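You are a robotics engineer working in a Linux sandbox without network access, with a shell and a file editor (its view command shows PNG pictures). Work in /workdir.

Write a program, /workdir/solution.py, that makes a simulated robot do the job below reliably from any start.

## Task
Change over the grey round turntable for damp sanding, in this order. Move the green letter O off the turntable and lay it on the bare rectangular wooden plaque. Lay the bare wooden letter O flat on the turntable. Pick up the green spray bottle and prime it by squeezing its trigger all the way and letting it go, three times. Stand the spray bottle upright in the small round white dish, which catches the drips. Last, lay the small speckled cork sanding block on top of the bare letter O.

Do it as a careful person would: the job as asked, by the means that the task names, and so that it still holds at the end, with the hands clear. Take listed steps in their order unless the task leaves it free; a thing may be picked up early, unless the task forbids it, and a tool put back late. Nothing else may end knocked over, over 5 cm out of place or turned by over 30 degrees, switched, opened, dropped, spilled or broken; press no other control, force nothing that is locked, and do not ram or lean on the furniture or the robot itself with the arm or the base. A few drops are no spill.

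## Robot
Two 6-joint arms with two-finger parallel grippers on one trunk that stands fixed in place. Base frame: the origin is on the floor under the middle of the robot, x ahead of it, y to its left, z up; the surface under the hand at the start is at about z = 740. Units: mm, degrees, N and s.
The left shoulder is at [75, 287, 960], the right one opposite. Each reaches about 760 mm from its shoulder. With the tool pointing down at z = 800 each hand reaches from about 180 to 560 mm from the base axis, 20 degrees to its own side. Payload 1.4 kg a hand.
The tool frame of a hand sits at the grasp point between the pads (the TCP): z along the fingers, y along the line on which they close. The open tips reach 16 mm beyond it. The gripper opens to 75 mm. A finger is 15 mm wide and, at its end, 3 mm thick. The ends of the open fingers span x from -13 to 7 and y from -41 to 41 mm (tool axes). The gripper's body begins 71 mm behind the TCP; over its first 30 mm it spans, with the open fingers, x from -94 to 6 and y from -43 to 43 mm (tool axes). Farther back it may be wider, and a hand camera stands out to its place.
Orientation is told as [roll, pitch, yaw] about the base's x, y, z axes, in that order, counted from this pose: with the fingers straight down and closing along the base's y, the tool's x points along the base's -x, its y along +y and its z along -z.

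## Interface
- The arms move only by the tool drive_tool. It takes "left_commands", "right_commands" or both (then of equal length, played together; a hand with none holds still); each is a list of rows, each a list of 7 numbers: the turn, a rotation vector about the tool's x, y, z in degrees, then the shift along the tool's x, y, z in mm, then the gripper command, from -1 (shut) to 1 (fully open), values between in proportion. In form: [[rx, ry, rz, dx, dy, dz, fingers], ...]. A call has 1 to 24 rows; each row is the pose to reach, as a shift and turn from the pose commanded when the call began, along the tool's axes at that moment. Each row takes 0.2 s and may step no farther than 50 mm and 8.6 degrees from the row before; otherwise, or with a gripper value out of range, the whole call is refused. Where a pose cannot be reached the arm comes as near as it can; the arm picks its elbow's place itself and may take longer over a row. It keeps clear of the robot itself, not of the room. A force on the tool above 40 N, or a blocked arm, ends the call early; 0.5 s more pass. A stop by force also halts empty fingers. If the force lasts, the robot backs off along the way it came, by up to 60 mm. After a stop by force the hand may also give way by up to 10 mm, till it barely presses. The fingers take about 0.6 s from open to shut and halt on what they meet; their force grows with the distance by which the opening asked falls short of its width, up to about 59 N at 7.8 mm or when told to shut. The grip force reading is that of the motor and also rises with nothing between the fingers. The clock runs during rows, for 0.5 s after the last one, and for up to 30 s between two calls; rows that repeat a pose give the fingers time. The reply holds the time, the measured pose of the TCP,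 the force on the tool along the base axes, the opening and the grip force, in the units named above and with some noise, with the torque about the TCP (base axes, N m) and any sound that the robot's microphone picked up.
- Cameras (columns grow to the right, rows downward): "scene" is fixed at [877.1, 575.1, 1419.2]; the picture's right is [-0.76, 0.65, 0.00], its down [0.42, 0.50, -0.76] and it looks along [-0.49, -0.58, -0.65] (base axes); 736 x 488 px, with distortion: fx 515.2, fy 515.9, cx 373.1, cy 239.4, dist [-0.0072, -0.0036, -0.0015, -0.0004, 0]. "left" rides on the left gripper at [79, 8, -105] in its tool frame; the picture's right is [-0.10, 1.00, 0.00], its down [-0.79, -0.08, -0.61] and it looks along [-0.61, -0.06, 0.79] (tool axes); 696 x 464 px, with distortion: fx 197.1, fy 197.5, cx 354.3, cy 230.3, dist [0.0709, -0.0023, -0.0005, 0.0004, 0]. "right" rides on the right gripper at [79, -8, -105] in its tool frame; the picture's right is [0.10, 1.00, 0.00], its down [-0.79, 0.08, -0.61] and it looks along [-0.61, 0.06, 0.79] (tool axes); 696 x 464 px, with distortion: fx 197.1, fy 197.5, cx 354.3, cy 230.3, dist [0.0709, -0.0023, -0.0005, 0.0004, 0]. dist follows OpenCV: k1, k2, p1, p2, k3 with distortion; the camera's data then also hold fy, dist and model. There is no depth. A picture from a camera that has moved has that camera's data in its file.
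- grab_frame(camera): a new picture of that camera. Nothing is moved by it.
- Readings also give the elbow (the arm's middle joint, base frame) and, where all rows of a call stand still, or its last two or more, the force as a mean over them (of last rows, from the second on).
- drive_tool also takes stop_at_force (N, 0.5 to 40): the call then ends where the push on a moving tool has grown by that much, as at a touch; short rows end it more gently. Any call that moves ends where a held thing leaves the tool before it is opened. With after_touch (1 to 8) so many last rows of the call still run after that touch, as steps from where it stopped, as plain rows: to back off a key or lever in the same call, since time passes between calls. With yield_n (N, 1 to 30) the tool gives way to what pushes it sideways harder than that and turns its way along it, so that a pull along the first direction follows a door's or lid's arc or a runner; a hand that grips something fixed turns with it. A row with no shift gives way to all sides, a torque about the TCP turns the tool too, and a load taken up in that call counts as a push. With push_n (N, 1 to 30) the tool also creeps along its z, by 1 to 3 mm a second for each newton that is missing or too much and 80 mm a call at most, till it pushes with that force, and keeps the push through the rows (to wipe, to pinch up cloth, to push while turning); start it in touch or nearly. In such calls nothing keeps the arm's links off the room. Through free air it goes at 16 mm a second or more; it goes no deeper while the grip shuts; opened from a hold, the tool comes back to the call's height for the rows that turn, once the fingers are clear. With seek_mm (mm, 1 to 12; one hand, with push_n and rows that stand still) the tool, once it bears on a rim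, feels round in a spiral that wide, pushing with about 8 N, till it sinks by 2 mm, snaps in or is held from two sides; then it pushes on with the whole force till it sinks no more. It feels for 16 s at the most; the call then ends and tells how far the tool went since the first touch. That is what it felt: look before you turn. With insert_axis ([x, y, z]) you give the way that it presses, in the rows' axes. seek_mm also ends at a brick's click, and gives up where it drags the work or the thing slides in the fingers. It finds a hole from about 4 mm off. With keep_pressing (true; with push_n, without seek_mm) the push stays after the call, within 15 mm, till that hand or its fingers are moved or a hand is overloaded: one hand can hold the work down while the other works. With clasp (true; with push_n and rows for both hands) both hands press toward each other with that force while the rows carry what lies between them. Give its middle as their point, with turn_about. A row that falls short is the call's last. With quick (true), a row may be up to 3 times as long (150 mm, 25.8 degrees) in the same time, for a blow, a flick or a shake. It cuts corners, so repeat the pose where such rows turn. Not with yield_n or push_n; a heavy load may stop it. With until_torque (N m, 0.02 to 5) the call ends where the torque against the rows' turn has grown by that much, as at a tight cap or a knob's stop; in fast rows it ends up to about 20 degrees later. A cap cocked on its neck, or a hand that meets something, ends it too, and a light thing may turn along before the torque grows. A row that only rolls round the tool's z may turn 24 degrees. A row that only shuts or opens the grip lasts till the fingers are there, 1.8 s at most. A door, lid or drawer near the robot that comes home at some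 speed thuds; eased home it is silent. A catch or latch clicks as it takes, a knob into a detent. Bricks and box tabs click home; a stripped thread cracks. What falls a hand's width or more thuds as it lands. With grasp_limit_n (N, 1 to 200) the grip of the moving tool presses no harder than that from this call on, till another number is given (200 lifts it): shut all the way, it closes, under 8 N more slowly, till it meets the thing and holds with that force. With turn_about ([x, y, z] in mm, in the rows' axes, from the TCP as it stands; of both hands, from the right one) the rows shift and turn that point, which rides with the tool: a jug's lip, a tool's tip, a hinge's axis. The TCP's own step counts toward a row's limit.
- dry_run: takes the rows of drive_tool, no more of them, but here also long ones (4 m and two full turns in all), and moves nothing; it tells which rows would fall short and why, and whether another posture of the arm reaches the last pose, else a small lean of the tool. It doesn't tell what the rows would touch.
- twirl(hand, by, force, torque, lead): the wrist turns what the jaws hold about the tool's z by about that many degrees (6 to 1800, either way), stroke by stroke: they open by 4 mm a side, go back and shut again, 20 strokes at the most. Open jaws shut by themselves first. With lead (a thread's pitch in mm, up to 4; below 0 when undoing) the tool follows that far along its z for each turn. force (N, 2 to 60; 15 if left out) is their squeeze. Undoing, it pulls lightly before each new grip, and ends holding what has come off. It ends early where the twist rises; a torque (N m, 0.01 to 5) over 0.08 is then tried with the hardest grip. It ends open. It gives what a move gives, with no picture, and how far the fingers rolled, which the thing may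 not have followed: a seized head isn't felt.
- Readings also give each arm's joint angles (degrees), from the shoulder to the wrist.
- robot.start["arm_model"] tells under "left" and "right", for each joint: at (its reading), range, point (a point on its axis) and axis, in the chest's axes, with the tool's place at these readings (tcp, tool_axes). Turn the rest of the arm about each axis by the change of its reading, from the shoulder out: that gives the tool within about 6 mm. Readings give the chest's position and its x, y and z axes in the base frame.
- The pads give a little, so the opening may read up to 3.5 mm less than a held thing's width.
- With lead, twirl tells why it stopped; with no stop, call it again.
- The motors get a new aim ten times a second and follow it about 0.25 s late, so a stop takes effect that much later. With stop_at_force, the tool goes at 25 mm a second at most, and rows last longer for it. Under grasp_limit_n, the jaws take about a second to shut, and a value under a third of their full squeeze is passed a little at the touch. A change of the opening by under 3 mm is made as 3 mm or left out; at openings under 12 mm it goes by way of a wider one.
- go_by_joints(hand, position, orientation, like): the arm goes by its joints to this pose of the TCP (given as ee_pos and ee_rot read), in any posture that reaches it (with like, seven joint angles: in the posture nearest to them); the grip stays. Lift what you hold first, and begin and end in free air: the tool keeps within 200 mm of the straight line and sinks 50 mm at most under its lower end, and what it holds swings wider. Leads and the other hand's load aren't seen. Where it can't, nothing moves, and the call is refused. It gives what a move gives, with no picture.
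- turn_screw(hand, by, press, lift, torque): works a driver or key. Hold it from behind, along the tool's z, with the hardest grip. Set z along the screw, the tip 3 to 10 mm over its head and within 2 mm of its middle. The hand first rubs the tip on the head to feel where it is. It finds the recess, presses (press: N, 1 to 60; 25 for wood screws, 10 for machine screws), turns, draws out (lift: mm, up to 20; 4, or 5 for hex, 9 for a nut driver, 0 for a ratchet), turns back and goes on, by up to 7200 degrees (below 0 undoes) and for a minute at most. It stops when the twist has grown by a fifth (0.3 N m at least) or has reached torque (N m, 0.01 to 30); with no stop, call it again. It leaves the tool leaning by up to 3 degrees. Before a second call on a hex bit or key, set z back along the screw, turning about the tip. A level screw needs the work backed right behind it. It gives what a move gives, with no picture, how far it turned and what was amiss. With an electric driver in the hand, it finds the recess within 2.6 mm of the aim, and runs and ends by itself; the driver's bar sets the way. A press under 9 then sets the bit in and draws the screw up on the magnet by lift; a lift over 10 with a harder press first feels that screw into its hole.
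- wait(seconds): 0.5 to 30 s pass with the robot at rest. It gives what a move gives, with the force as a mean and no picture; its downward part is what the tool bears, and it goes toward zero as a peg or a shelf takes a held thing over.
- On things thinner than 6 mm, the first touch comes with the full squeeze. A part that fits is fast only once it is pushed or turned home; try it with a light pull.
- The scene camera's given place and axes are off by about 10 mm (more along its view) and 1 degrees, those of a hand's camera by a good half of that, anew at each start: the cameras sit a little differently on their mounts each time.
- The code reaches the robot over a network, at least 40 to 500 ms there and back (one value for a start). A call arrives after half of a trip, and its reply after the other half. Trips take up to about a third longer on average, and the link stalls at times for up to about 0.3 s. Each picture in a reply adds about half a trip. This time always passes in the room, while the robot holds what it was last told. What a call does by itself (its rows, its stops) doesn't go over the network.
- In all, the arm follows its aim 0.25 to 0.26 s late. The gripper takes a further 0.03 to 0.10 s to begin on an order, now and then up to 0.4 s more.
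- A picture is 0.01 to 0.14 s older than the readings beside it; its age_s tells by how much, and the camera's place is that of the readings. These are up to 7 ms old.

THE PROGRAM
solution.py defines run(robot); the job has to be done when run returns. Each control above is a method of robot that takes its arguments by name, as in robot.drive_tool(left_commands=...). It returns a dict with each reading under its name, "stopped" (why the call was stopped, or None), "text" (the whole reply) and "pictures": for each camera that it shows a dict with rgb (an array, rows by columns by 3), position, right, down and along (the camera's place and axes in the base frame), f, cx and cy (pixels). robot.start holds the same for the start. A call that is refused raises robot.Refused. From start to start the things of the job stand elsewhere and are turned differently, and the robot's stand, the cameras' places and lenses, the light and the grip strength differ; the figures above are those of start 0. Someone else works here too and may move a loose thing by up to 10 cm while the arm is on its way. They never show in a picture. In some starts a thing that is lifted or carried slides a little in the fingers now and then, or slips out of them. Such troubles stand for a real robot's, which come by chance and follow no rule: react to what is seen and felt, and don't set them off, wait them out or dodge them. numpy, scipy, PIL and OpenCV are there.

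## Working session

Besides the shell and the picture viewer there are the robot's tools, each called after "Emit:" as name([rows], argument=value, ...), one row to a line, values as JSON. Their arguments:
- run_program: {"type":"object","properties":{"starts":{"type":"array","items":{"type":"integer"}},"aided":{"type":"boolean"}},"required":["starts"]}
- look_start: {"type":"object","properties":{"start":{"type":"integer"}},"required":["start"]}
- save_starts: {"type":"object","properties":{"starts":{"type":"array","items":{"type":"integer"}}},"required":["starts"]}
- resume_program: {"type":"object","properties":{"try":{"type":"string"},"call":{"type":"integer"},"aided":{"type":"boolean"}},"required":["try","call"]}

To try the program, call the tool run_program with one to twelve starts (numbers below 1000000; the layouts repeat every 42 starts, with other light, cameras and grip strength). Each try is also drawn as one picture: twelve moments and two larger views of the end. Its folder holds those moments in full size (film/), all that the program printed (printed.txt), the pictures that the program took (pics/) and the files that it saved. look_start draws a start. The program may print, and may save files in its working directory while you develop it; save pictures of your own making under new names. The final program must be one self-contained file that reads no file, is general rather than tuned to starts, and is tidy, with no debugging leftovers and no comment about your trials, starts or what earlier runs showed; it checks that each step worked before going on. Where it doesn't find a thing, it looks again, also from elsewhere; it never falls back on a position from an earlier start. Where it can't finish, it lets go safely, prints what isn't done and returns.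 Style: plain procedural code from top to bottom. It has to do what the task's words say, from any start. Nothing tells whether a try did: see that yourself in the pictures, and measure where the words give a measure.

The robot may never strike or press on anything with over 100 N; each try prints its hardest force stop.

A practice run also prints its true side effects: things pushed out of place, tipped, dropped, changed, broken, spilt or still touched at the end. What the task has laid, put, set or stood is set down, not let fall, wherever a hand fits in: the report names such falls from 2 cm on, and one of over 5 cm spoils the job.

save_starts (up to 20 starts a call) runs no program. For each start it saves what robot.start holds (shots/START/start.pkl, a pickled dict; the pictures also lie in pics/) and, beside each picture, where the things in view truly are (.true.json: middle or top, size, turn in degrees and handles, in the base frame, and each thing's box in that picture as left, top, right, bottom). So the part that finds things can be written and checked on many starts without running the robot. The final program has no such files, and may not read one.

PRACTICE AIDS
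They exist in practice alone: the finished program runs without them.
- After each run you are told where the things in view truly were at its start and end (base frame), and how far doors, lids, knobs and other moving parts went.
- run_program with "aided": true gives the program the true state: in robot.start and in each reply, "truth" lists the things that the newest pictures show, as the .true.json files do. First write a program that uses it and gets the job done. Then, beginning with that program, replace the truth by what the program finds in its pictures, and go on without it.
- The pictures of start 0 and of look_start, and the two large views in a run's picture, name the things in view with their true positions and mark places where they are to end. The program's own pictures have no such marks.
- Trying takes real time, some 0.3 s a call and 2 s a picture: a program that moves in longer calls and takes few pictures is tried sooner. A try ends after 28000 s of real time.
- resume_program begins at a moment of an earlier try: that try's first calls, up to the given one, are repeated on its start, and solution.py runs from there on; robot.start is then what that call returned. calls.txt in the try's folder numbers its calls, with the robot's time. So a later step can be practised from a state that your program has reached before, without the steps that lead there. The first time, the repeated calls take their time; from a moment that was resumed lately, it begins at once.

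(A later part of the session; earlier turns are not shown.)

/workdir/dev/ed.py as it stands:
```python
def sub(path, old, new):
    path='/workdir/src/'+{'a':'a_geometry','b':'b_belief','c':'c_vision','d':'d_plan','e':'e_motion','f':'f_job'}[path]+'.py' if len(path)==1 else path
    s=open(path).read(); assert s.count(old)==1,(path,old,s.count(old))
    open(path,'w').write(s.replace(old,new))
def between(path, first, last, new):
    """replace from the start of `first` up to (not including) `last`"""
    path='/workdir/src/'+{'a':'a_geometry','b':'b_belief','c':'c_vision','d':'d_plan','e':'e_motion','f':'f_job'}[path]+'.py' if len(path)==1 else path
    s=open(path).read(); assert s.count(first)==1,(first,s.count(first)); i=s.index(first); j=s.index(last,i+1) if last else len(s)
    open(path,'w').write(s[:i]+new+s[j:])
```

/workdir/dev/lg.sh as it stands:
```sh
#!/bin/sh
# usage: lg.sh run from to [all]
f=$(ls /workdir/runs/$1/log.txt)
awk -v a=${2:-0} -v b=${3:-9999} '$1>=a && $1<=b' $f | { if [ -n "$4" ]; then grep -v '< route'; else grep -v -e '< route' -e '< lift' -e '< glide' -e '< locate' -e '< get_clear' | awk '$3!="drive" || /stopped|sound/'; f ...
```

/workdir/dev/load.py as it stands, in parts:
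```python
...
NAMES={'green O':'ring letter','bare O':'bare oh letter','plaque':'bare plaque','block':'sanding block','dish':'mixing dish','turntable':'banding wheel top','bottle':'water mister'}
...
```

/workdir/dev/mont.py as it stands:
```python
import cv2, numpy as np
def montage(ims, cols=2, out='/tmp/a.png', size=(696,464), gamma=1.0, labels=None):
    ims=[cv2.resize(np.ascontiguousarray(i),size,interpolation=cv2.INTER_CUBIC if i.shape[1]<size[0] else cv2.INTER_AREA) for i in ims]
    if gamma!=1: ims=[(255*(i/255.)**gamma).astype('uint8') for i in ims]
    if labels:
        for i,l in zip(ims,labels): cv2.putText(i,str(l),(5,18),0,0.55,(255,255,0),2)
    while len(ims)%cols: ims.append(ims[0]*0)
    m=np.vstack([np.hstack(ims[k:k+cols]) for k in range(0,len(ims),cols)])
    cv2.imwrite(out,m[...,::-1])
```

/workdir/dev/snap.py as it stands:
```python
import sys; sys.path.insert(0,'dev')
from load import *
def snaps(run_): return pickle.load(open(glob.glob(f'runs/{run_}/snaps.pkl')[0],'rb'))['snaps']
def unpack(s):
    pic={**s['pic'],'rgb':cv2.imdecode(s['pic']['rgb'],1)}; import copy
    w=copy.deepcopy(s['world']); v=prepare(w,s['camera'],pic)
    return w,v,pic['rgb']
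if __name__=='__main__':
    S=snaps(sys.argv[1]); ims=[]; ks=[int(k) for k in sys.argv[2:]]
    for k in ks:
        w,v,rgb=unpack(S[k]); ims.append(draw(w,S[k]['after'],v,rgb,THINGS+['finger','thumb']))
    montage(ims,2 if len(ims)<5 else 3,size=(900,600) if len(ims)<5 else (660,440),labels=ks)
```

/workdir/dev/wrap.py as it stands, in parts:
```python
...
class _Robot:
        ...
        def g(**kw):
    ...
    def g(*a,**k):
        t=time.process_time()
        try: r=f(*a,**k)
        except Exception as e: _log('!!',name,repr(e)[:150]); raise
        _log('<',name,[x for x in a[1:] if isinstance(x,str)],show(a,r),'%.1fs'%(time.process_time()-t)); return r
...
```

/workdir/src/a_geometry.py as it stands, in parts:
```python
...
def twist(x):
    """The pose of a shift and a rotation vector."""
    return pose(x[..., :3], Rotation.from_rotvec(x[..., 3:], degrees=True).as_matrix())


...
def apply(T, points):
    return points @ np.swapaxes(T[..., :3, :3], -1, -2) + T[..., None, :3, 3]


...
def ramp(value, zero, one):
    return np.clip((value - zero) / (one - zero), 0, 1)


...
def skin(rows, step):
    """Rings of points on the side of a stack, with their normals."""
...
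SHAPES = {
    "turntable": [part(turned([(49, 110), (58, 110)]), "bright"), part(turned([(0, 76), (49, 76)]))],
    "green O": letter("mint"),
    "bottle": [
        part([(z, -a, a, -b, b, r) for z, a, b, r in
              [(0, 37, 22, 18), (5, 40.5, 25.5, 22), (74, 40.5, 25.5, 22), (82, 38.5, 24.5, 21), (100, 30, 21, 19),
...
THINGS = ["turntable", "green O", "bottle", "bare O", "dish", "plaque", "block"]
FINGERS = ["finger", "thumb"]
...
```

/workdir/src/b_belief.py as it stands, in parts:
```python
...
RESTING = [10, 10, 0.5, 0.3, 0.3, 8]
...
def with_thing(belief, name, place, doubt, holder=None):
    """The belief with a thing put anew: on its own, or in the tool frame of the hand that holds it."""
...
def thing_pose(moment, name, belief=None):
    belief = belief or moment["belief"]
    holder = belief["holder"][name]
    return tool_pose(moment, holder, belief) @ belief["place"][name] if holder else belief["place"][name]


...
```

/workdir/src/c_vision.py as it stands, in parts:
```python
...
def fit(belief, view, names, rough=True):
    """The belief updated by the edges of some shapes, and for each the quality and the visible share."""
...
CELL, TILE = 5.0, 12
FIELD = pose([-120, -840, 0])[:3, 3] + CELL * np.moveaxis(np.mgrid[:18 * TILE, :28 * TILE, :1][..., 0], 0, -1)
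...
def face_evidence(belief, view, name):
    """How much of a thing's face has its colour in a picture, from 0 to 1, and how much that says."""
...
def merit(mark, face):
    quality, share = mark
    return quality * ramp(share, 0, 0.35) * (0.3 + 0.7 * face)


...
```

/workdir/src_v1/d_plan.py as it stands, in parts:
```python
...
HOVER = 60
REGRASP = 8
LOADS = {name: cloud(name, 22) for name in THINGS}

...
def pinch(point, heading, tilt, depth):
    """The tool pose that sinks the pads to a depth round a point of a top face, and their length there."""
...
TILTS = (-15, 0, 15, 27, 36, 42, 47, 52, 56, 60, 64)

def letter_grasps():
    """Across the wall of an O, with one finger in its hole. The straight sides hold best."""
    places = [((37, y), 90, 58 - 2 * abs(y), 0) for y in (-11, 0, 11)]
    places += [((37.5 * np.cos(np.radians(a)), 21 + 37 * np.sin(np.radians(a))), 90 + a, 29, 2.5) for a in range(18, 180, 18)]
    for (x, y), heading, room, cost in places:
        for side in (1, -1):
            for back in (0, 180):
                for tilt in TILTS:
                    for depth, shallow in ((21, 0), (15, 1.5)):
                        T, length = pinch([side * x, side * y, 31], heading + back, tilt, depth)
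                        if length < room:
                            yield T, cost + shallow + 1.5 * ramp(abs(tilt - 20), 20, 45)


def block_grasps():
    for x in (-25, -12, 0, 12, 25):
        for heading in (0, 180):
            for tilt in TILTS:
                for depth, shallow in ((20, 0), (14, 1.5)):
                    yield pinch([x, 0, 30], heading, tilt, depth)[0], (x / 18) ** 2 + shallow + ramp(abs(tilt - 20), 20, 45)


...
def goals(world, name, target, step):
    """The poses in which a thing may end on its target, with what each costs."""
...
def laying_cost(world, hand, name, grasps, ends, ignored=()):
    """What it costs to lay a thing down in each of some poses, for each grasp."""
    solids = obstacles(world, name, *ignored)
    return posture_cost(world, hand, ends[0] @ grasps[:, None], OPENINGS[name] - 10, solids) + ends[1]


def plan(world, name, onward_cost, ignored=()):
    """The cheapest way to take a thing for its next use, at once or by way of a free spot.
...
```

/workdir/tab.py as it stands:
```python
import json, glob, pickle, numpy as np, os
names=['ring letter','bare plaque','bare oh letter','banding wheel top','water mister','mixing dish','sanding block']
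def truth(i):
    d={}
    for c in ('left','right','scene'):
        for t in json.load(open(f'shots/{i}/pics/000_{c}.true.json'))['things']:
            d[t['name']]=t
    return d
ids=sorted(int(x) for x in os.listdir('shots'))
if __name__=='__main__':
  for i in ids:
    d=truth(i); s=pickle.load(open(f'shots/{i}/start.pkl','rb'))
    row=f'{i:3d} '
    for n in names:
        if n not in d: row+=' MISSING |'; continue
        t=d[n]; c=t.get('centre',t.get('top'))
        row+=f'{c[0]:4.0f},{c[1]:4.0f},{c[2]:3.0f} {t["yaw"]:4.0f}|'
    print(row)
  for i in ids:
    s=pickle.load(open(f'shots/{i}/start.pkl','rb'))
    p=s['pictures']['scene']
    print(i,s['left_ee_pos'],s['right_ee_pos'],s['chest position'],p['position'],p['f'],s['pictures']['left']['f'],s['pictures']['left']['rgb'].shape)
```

View /tmp/a.png

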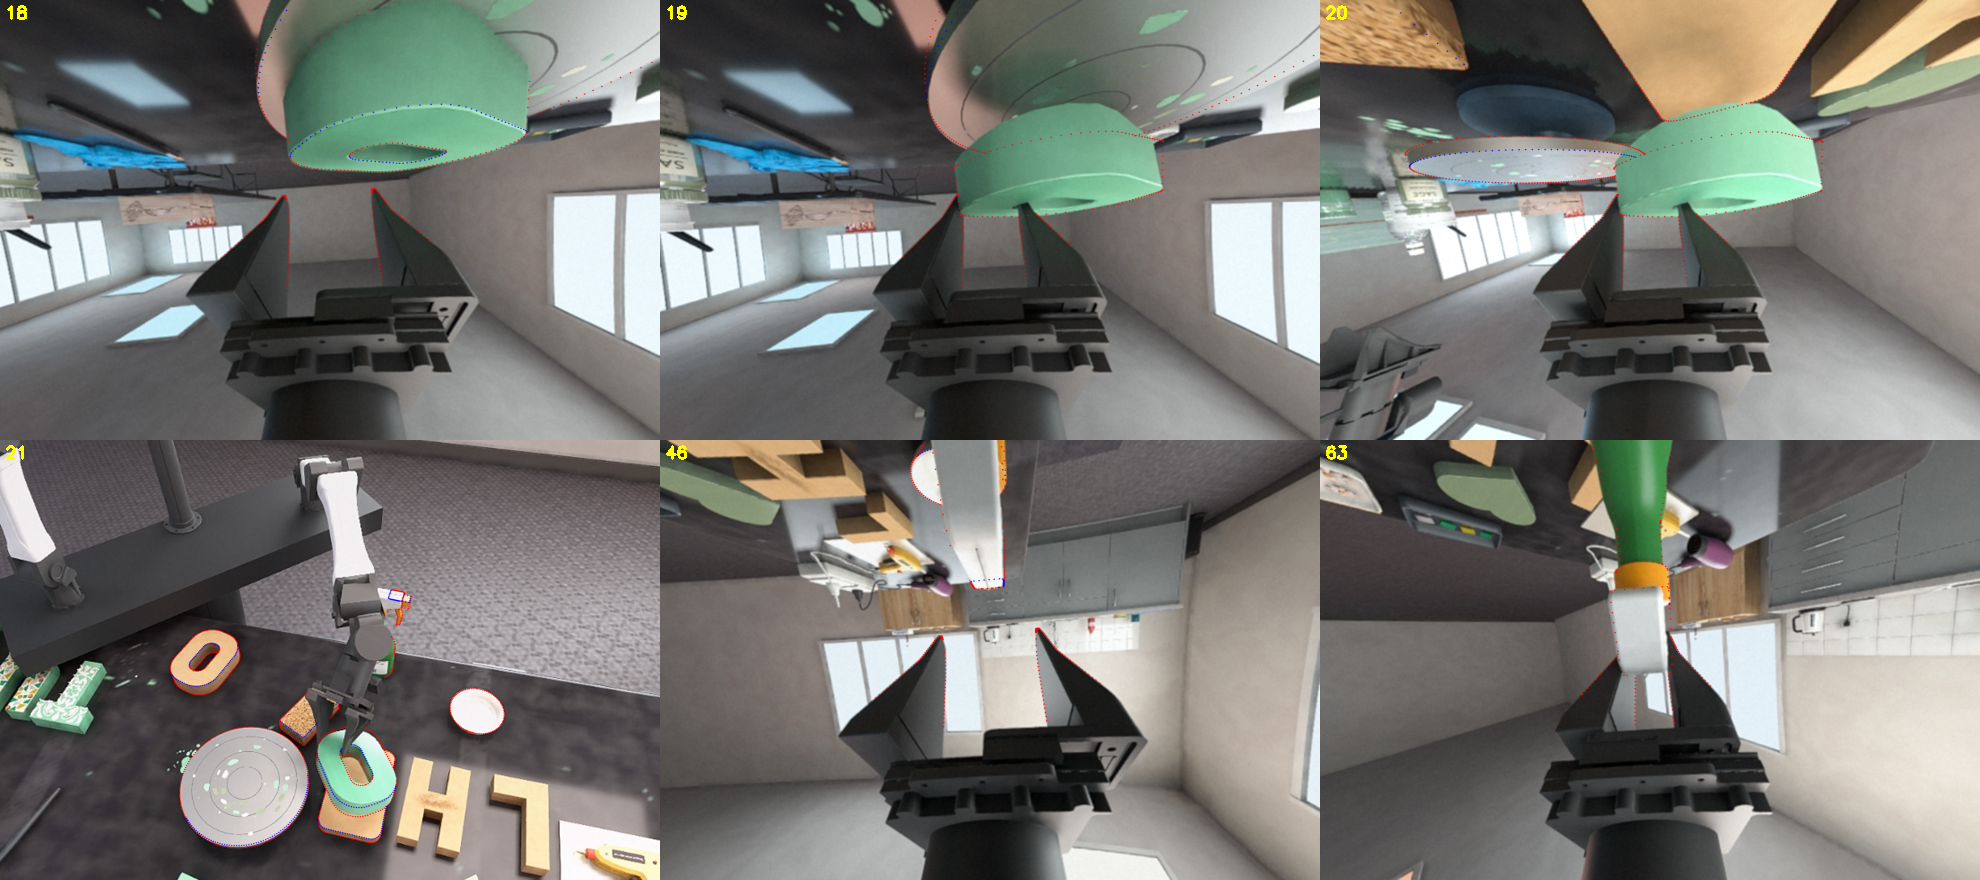

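```bash
cd /workdir && export OMP_NUM_THREADS=1 && python - <<'E'
import sys; sys.path.insert(0,'dev')
from ed import *
between('d','def letter_grasps():','def block_grasps','''def letter_grasps():
    """Across the wall of an O, with one finger in its hole. In a bend of the wall the O is apt to twist."""
    places = [((37, y), 90, 58 - 2 * abs(y), 0) for y in (-11, 0, 11)]
    places += [((37.5 * np.cos(np.radians(a)), 21 + 37 * np.sin(np.radians(a))), 90 + a, 26, BEND) for a in range(18, 180, 18)]
    for (x, y), heading, room, cost in places:
        for side in (1, -1):
            for back in (0, 180):
                for tilt in TILTS:
                    for depth, shallow in ((21, 0), (15, 1.5)):
                        T, length = pinch([side * x, side * y, 31], heading + back, tilt, depth)
                        if length < room:
                            yield T, cost + shallow + 1.5 * ramp(abs(tilt - 20), 20, 45)


''')
sub('d','REGRASP = 8\n','REGRASP = 6\nBEND = 12\n')
E
cat > dev/t8.py <<'E'
import sys; sys.path.insert(0,'dev')
from load import *
def desc(T):
    z=T[:3,2]; return 'h%.0f t%.0f'%(np.degrees(np.arctan2(z[1],z[0])),np.degrees(np.arccos(-z[2])))
def bend(g): return '*' if abs(g[0,1])<0.99 else ''
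def job(i):
    w=pickle.load(open(f'/tmp/w{i}.pkl','rb')); out=f'{i:2d} '
    for name,target in (('green O','plaque'),('bare O','turntable')):
        ends=goals(w,name,target,10); ig=('bottle',) if 'nob' in sys.argv else ()
        for stage in range(2):
            c,hand,grasp,spot=plan(w,name,lambda arm,g: laying_cost(w,arm,name,g,ends,ig).min(1,initial=np.inf),ig)
            if hand is None: out+='| NONE'; break
            out+=f'| {c:.0f} {hand[0]}{bend(grasp)} {desc(thing_pose(w,name)@grasp)} '
            if spot is None:
                e=ends[0][laying_cost(w,hand,name,grasp[None],ends,ig)[0].argmin()]; w['belief']=with_thing(w['belief'],name,e,RESTING)
                if stage<2 and name=='green O':
                    r=inv(thing_pose(w,target))@e; out+='> %.0f,%.0f a%.0f '%(*r[:2,3],abs(np.degrees(np.arctan2(r[1,0],r[0,0]))%180-90))
                break
            out+='@%.0f'%spot[2,3]; w['belief']=with_thing(w['belief'],name,spot,RESTING)
        out+='  |'
    return out
if __name__=='__main__':
    from multiprocessing import Pool
    for l in Pool(2).imap(job,[int(a) for a in sys.argv[1:] if a.isdigit()] or [i for i in ids if i<42]): print(l,flush=True)
E
time python dev/t8.py
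```

```text
 0 | 18 r* h-35 t56 > 0,9 a10   || 0 r h96 t27   |
 1 | 8 l h-80 t56 > 12,18 a40   || 0 r h7 t47   |
 2 | 9 l h-43 t60 > 0,3 a10   || 0 r h-13 t36   |
 3 | 8 r h10 t27 @799| 2 l h-45 t56 > 0,-3 a0   || 0 r h120 t27   |
 4 | 25 r h58 t60 > -36,9 a80   || 0 r h-14 t36   |
 5 | 8 r h-21 t27 @740| 2 l h-23 t52 > 0,-3 a0   || 0 r h-38 t27   |
 6 | 3 l h-26 t60 > -0,9 a0   || 4 r h-67 t52   |
 7 | 5 r h37 t60 > 12,-6 a0   || 0 r h39 t27   |
 8 | 2 l h4 t56 > 0,-21 a0   || 0 l h-100 t42   |
 9 | 10 r h22 t36 @740| 4 l h-113 t47 > -24,12 a10   || 0 r h46 t27   |
10 | 16 l h-33 t60 > 12,-15 a30   || 2 r h152 t15   |
11 | 1 l h-44 t56 > 0,-3 a0   || 0 r h-57 t27   |
12 | 0 l h-68 t36 > 0,0 a0   || 0 l h-106 t27   |
13 | 13 l* h-7 t27 > 0,3 a0   || 0 l h-45 t27   |
14 | 18 r h-30 t60 > -24,6 a70   || 0 r h50 t36   |
15 | 15 l h-73 t52 > 24,-0 a10   || 0 r h128 t27   |
16 | 6 l h-75 t60 > 0,0 a0   || 2 r h-74 t47   |
17 | 9 r h-14 t56 > -0,9 a70   || 0 r h-35 t27   |
18 | 11 r h-38 t56 > 0,-12 a70   || 2 r h-171 t15   |
19 | 18 r* h93 t56 > 0,-3 a0   || 0 r h68 t27   |
20 | 10 r h-40 t56 > -12,6 a70   || 0 r h-29 t27   |
21 | 1 l h87 t36 > 12,-3 a0   || 0 l h138 t0   |
22 | 11 r h-56 t60 > 0,-3 a30   || 0 r h-32 t27   |
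23 | 12 r h46 t52 @799| 5 l h-45 t56 > 0,0 a0   || 0 r h96 t36   |
24 | 9 r h46 t36 @799| 3 l h-45 t60 > 0,0 a0   || 0 r h-38 t36   |
25 | 11 r h48 t56 > -12,0 a50   || 3 r h-62 t52   |
26 | 1 l h87 t36 > 0,3 a0   || 0 l h-102 t15   |
27 | 10 r h-53 t47 > 12,-9 a60   || 0 r h-27 t15   |
29 | NONE  || NONE  |
30 | 15 r h55 t60 > -12,-12 a60   || 0 r h33 t27   |
31 | 32 r h60 t64 > -24,9 a70   || 0 r h-35 t42   |
32 | 1 l h-57 t47 > 0,-15 a10   || 0 l h1 t27   |
33 | 0 l h-47 t15 > 0,0 a0   || 0 l h-79 t15   |
34 | 31 r* h-28 t56 > -24,-3 a30   || 0 r h77 t27   |
35 | 0 l h3 t42 > -0,12 a0   || 0 r h-61 t47   |
36 | 0 r h-128 t15 > 0,0 a0   || 1 r h84 t15   |
37 | NONE  || NONE  |
38 | 10 r h-41 t60 > -12,12 a20   || 0 r h22 t27   |
39 | 4 l h-81 t15 > -12,0 a0   || 0 l h-18 t27   |
40 | 0 l h-88 t27 > 0,0 a0   || 0 l h-26 t15   |
41 | 0 l h71 t36 > 0,0 a0   || 0 l h16 t0   |
real	1m0.598s
user	1m50.790s
sys	0m5.141s
```

```bash
cd /workdir && export OMP_NUM_THREADS=1 && python dev/t8.py nob 0 4 10 14 15 19 29 30 31 34 37; cat > dev/top.py <<'E'
import sys; sys.path.insert(0,'dev')
from load import *
def top(w,extra=()):
    g=w['clutter gap']; im=np.zeros(g.shape+(3,),np.uint8); im[g<0]=(90,90,90); im=cv2.resize(im,None,fx=3,fy=3,interpolation=cv2.INTER_NEAREST)
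    px=lambda p:np.int32((p[...,[1,0]]-FIELD[0,0,[1,0]])/CELL*3+1)
    for (n,T),c in zip([(n,w['belief']['place'][n]) for n in THINGS if n in w['belief']['place']]+list(extra),[(200,200,255),(0,255,150),(0,160,0),(255,200,100),(255,255,255),(255,120,0),(200,100,50)]+[(255,0,255)]*9):
        for pc in SHAPES[n][:1]+SHAPES[n][3:4]: cv2.polylines(im,[px(apply(T,skin(pc['rows'],4)[0][1]))],True,c,2)
    for s in (300,-300): cv2.circle(im,tuple(int(x) for x in px(np.array([60.,s,0]))),8,(255,0,0),-1)
    return im[60:640,230:830][::-1,::-1].copy()
if __name__=='__main__':
    L=sys.argv[1:]; montage([top(pickle.load(open(f'/tmp/w{i}.pkl','rb'))) for i in L],3,size=(600,580),labels=L)
E
python dev/top.py 4 29 31 34 37 14
```

```text
 0 | 17 r* h-35 t56 > 0,9 a0   || 0 r h96 t27   |
 4 | 18 r h58 t36 @740| 7 l h-90 t52 > -12,3 a30   || 0 r h-14 t36   |
10 | 8 l h-33 t60 > 12,-9 a10   || 2 r h152 t15   |
14 | 18 r h-30 t60 > -24,6 a70   || 0 r h50 t36   |
15 | 5 l h-73 t60 > 12,-9 a0   || 0 r h128 t27   |
19 | 17 r* h93 t56 > 12,-3 a0   || 0 r h68 t27   |
29 | 18 l h-69 t64 > -24,3 a10   || 0 r h119 t27   |
30 | 10 r h55 t36 @798| 4 l h-45 t60 > 0,-3 a0   || 0 r h33 t27   |
31 | 15 r h60 t42 @740| 5 l h-90 t52 > -12,0 a10   || 0 r h-35 t42   |
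34 | 31 r* h-28 t56 > -24,-3 a30   || 0 r h77 t27   |
37 | 31 r* h15 t56 > 36,-18 a20   || 1 r h46 t42   |
```

View /tmp/a.png

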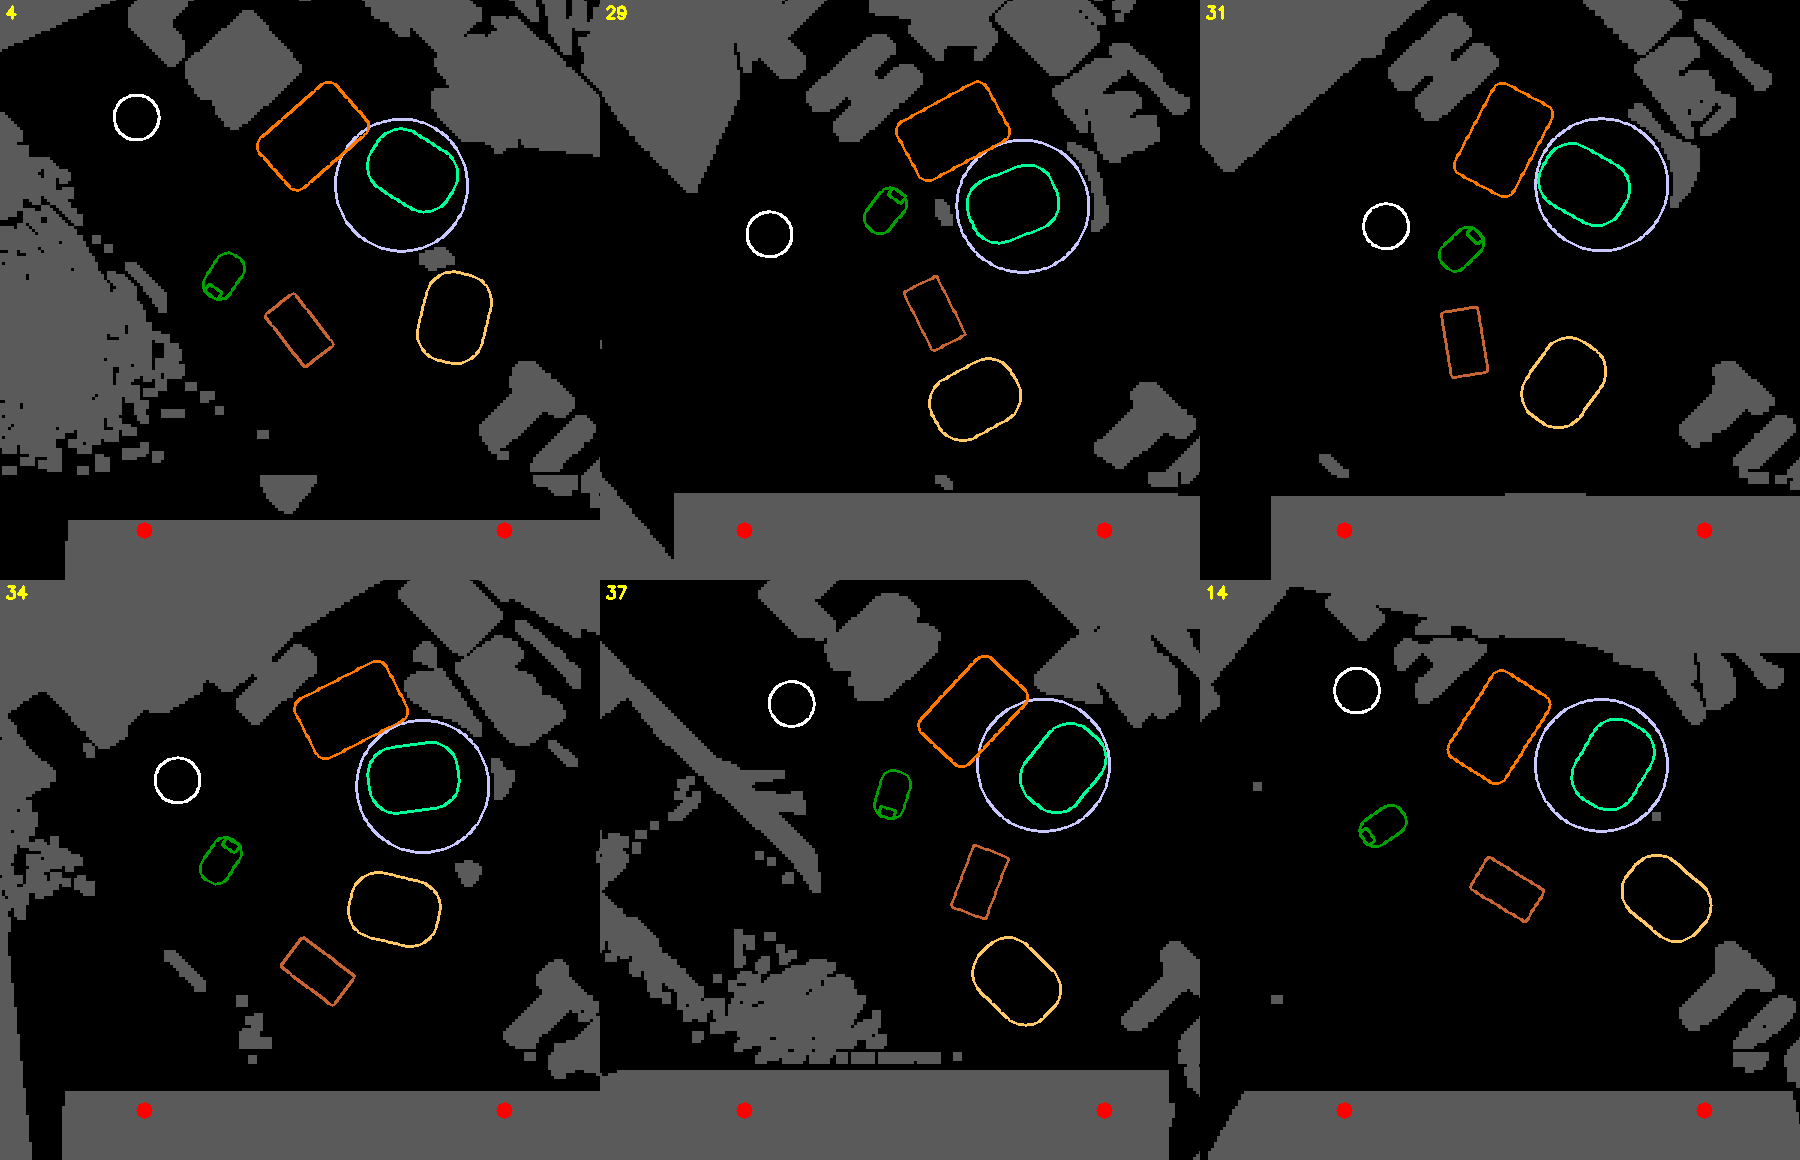

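```bash
cd /workdir && export OMP_NUM_THREADS=1 && W=140 dev/lg.sh 011_start5 157 174 all | grep -v '< lift' | head -24;  W=140 dev/lg.sh 011_start3 160 186 all | grep -e 'drive r [25] ' -e squeeze -e look | head -14; python dev/snap.py 011_start5 57 58 59 62
```

```text
157 391.2 look#56 left bot | bot | (-4,2,-0) bot(2,3,6 t0/1)
157 391.2 < pick [left, bottle]
159 398.0 drive l 19 [561.1 177.2 1009.7] w 24.0 f 49.9 [6.4 -2.5 -3.4] 
159 398.0 < travel [left] [554.7 180.7 996.7] h-0 t65 miss [3.8 -2.2 9.6]
160 398.0 look#57 scene bot | tur gre bot bar dis blo | (-4,2,-0) bot(2,-2,6 t1/1)
161 401.3 drive r 2 [229.8 -510.2 1052.2] w 75.0 f 0.0 [1.5 -2. 1.7] 
163 407.7 drive r 24 [656.3 -278.7 1031.9] w 75.0 f 0.0 [-6.1 -0.1 -0.5] 
164 412.2 drive r 19 [562.6 115.6 958.1] w 75.0 f 0.1 [-2.9 -1.5 0.7] 
164 412.2 < travel [right] [557.9 106.1 942.2] h89 t96 miss [2.1 -0.4 3.7]
165 412.2 look#58 right bot? | | (-5,2,-0) bot(3,-2,4 t1/2)
166 415.1 drive r 5 [560.4 149.6 959.6] w 75.0 f 0.0 [-9.8 -5.7 1.5] 
166 415.1 < glide [right] miss [0.5 0.2 3.5] 0.2deg
167 415.1 look#59 right bot? | | (-5,2,-0) bot(3,-2,4 t1/2)
168 417.1 drive r 1 [560.4 149.5 959.5] w 75.0 f 0.0 [2.3 1.6 0.7] 
168 417.1 < glide [right] miss [0.7 0. 3.4] 0.7deg
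169 418.1 drive r 1 [558.5 150.1 952.6] w 75.0 f 0.1 [6.6 2.7 0.1] 
169 418.1 < glide [right] miss [-1.3 0.1 -3.3] 1.0deg
170 418.1 look#60 right bot? | | (-5,2,-0) bot(2,-1,4 t1/2)
171 420.2 drive r 1 [561.7 147.9 954.5] w 75.0 f 0.1 [-5.6 -3.1 -1.1] 
171 420.2 < glide [right] miss [1.9 -2. -1.5] 0.4deg
171 420.2 < home_in [right] miss [2. -2. -1.5] 0.4deg
172 423.4 drive r 11 [555.3 177.5 954. ] w 75.0 f 0.1 [-0.3 -1. -1.5] stopped in row 10 (right hand): the force on the tool changed by as mu
172 423.4 < glide [right] miss [-4.4 -10.4 -5.9] 1.3deg
173 424.9 drive r 4 [549.2 180. 945.9] w 75.0 f 0.0 [-1.9 -1.3 -0.4] stopped in row 3 (right hand): the force on the tool changed by as muc 
161 343.6 look#56 scene bot | tur gre bot bar dis blo | (-2,2,-0) bot(-0,0,2 t1/1)
165 355.6 look#57 right bot? | | (-2,2,-0) bot(0,-0,3 t1/1)
167 357.9 look#58 right bot? | | (-2,2,-0) bot(0,-0,3 t1/2)
169 362.6 drive r 2 [557.2 180.6 958.7] w 64.1 f 0.2 [-3. -2.5 1.5] 
170 363.6 drive r 2 [553.7 180.4 957.2] w 56.5 f 6.1 [12.9 6. -1.7] 
171 365.2 drive r 5 [550.3 180.8 954.8] w 32.8 f 56.4 [5.5 3. 0.3] 
172 366.8 drive r 5 [550.3 182.8 958.3] w 74.5 f 0.0 [-9.4 -6.8 1.2] 
172 366.8 < squeeze_trigger [right] False
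179 383.0 look#59 scene bot | tur gre bot bar dis blo | (-2,2,-0) bot(0,-2,4 t4/3)
183 395.4 look#60 right bot? | | (-2,2,-0) bot(1,-2,5 t4/4)
185 397.7 look#61 right bot? | | (-2,2,-0) bot(2,-1,5 t3/4)
```

View /tmp/a.png

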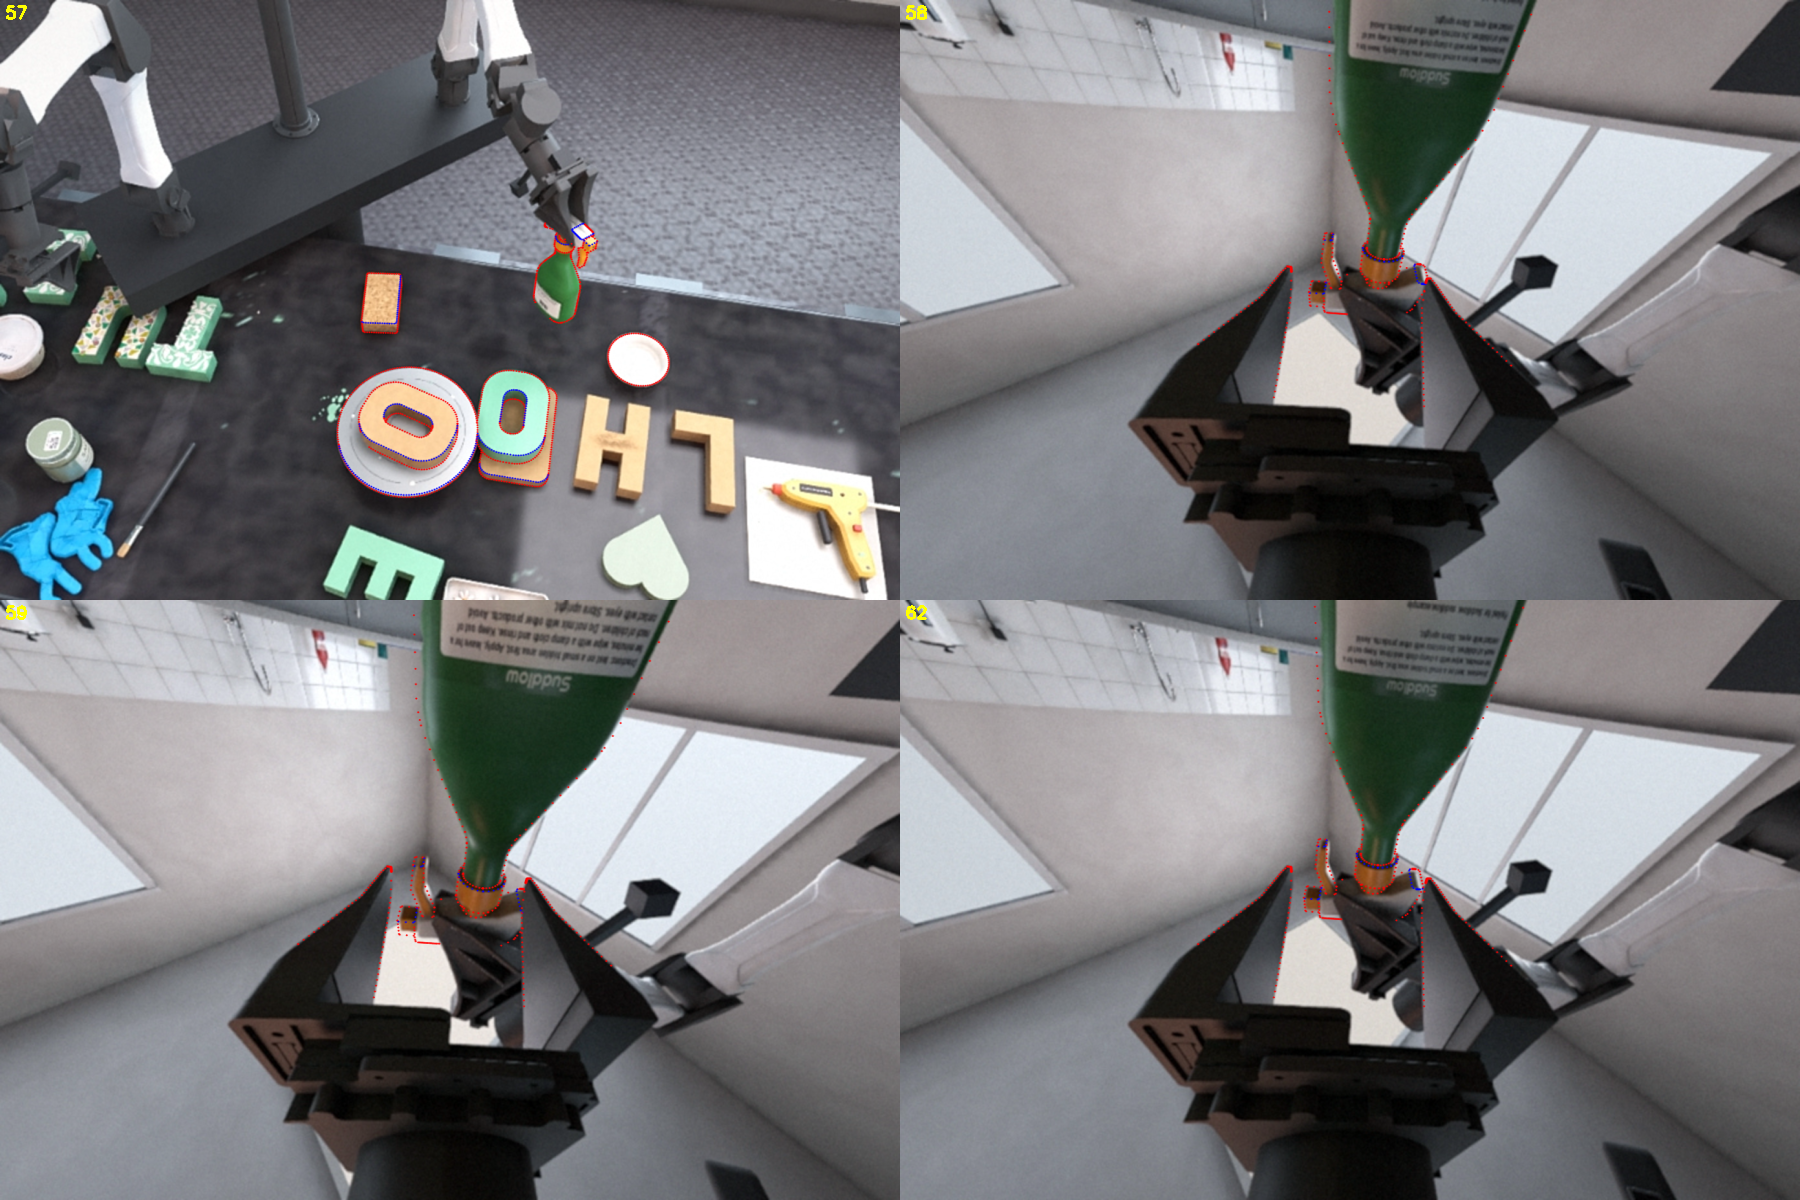

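```bash
cd /workdir && export OMP_NUM_THREADS=1 && cat > dev/stats.py <<'E'
import sys; sys.path.insert(0,'dev')
from snap import *
MID={'bottle':[-8.7,0,112.5],'turntable':[0,0,58],'dish':[0,0,14],'plaque':[0,0,9]}
def errors(w,b,truth):
    d={t['name']:t for t in (truth['things'] if isinstance(truth,dict) else truth)}; E={}
    for k,n in NAMES.items():
        if n in d and k in b['place']: E[k]=apply(thing_pose(w,k,b),np.array([MID.get(k,[0,0,15.3])],float))[0]-np.array(d[n].get('centre',d[n].get('top')))
    c=np.median(list(E.values()),0) if E else 0
    return {k:norm(e-c) for k,e in E.items()}
def job(r):
    out=[]; last={}
    for k,s in enumerate(snaps(r)):
        w,v,rgb=unpack(s); b=s['after']; key=s['camera']; sig=np.r_[v['angles']['left'],v['angles']['right']].round(-1).tobytes()
        if (key,sig) in last or not s['truth']: continue
        last[key,sig]=1
        E=errors(w,b,s['truth']); f,m=fit(b,v,THINGS+FINGERS,False)
        for n in THINGS:
            if n in m and E.get(n,99)<6:
                face,tell=face_evidence(f,v,n); h=b['holder'][n]
                cov=any(o!=n and o in b['place'] and norm(thing_pose(w,o,b)[:2,3]-thing_pose(w,n,b)[:2,3])<60 and thing_pose(w,o,b)[2,3]>thing_pose(w,n,b)[2,3] for o in THINGS)
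                ctx='own' if h==key else 'held' if h else 'covered' if cov else 'onO' if n=='block' and thing_pose(w,n,b)[2,3]>800 else 'free'
                out.append((n,ctx,key=='scene',r,k,*m[n],face,tell,merit(m[n],face)))
    return out
if __name__=='__main__':
    from multiprocessing import Pool
    runs=[os.path.basename(p) for a in sys.argv[1:] for p in sorted(glob.glob(f'runs/{a}'))]
    R=sum(Pool(2).map(job,runs),[]); pickle.dump(R,open('/tmp/R.pkl','wb'))
    for n in THINGS:
        for ctx in ('free','covered','onO','held','own'):
            for sc in (True,False):
                L=[r for r in R if r[:3]==(n,ctx,sc) and (r[8]>0.5 or ctx=='own')]
                if L:
                    a=np.array([r[5:] for r in L])*100; p=lambda x:'/'.join('%.0f'%y for y in np.percentile(x,[0,10,50])); wv=min(L,key=lambda r:r[9])
                    print(n,ctx,'scene' if sc else 'hand',len(L),'edge',p(a[:,0]),'face',p(a[:,2]),'merit',p(a[:,4]),'worst',wv[3][4:],wv[4])
E
time python dev/stats.py '011_*'
```

```text
turntable free scene 24 edge 56/61/67 face 100/100/100 merit 56/61/67 worst start0 29
turntable free hand 96 edge 7/35/46 face 100/100/100 merit 7/35/46 worst start3 27
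turntable covered scene 51 edge 48/50/62 face 100/100/100 merit 48/50/62 worst start5 6
turntable covered hand 70 edge 10/35/48 face 97/100/100 merit 6/35/47 worst start6 29
green O free scene 71 edge 47/56/62 face 100/100/100 merit 47/56/62 worst start6 0
green O free hand 212 edge 6/46/63 face 0/98/100 merit 1/43/62 worst start6 29
green O held scene 11 edge 46/57/65 face 100/100/100 merit 46/57/65 worst start3 21
green O own hand 16 edge 35/38/58 face 0/44/98 merit 17/27/54 worst start5 19
bottle free scene 65 edge 36/43/52 face 42/78/100 merit 21/40/52 worst start2 32
bottle free hand 135 edge 7/21/38 face 0/0/82 merit 1/6/28 worst start2 20
bottle held scene 9 edge 37/39/46 face 32/36/89 merit 21/21/43 worst start6 51
bottle held hand 19 edge 16/16/22 face 11/19/48 merit 6/7/13 worst start6 49
bottle own hand 10 edge 25/34/36 face 63/78/93 merit 19/25/34 worst start5 81
bare O free scene 68 edge 48/60/73 face 100/100/100 merit 48/60/73 worst start5 103
bare O free hand 129 edge 29/40/63 face 100/100/100 merit 25/40/63 worst start3 68
bare O covered scene 9 edge 57/60/61 face 100/100/100 merit 57/60/61 worst start0 71
bare O covered hand 10 edge 4/43/50 face 0/90/100 merit 1/43/50 worst start6 64
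bare O held scene 4 edge 56/58/64 face 100/100/100 merit 56/58/64 worst start3 41
bare O own hand 9 edge 55/57/60 face 70/94/100 merit 55/57/59 worst start5 49
dish free scene 57 edge 57/63/88 face 100/100/100 merit 57/63/88 worst start6 21
dish free hand 88 edge 22/30/54 face 76/100/100 merit 22/30/54 worst start3 48
dish covered scene 23 edge 38/48/77 face 0/0/10 merit 11/15/23 worst start6 91
dish covered hand 32 edge 39/53/77 face 0/31/100 merit 15/39/68 worst start5 85
plaque free scene 17 edge 65/66/74 face 100/100/100 merit 65/66/74 worst start6 0
plaque free hand 29 edge 47/57/66 face 100/100/100 merit 30/49/63 worst start0 18
plaque covered scene 52 edge 57/62/69 face 0/0/9 merit 20/21/24 worst start1 78
plaque covered hand 18 edge 25/42/62 face 0/0/22 merit 12/13/20 worst start3 23
block free scene 62 edge 55/61/66 face 100/100/100 merit 55/61/66 worst start0 42
block free hand 108 edge 17/40/55 face 79/100/100 merit 17/40/55 worst start3 27
block onO scene 6 edge 44/45/47 face 100/100/100 merit 44/45/47 worst start6 69
block onO hand 13 edge 25/40/50 face 100/100/100 merit 25/40/50 worst start0 73
block held scene 2 edge 42/43/46 face 98/99/99 merit 42/42/46 worst start5 93
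block own hand 5 edge 45/45/47 face 70/82/100 merit 36/40/47 worst start6 63
real	0m37.664s
user	1m12.417s
sys	0m0.546s
```

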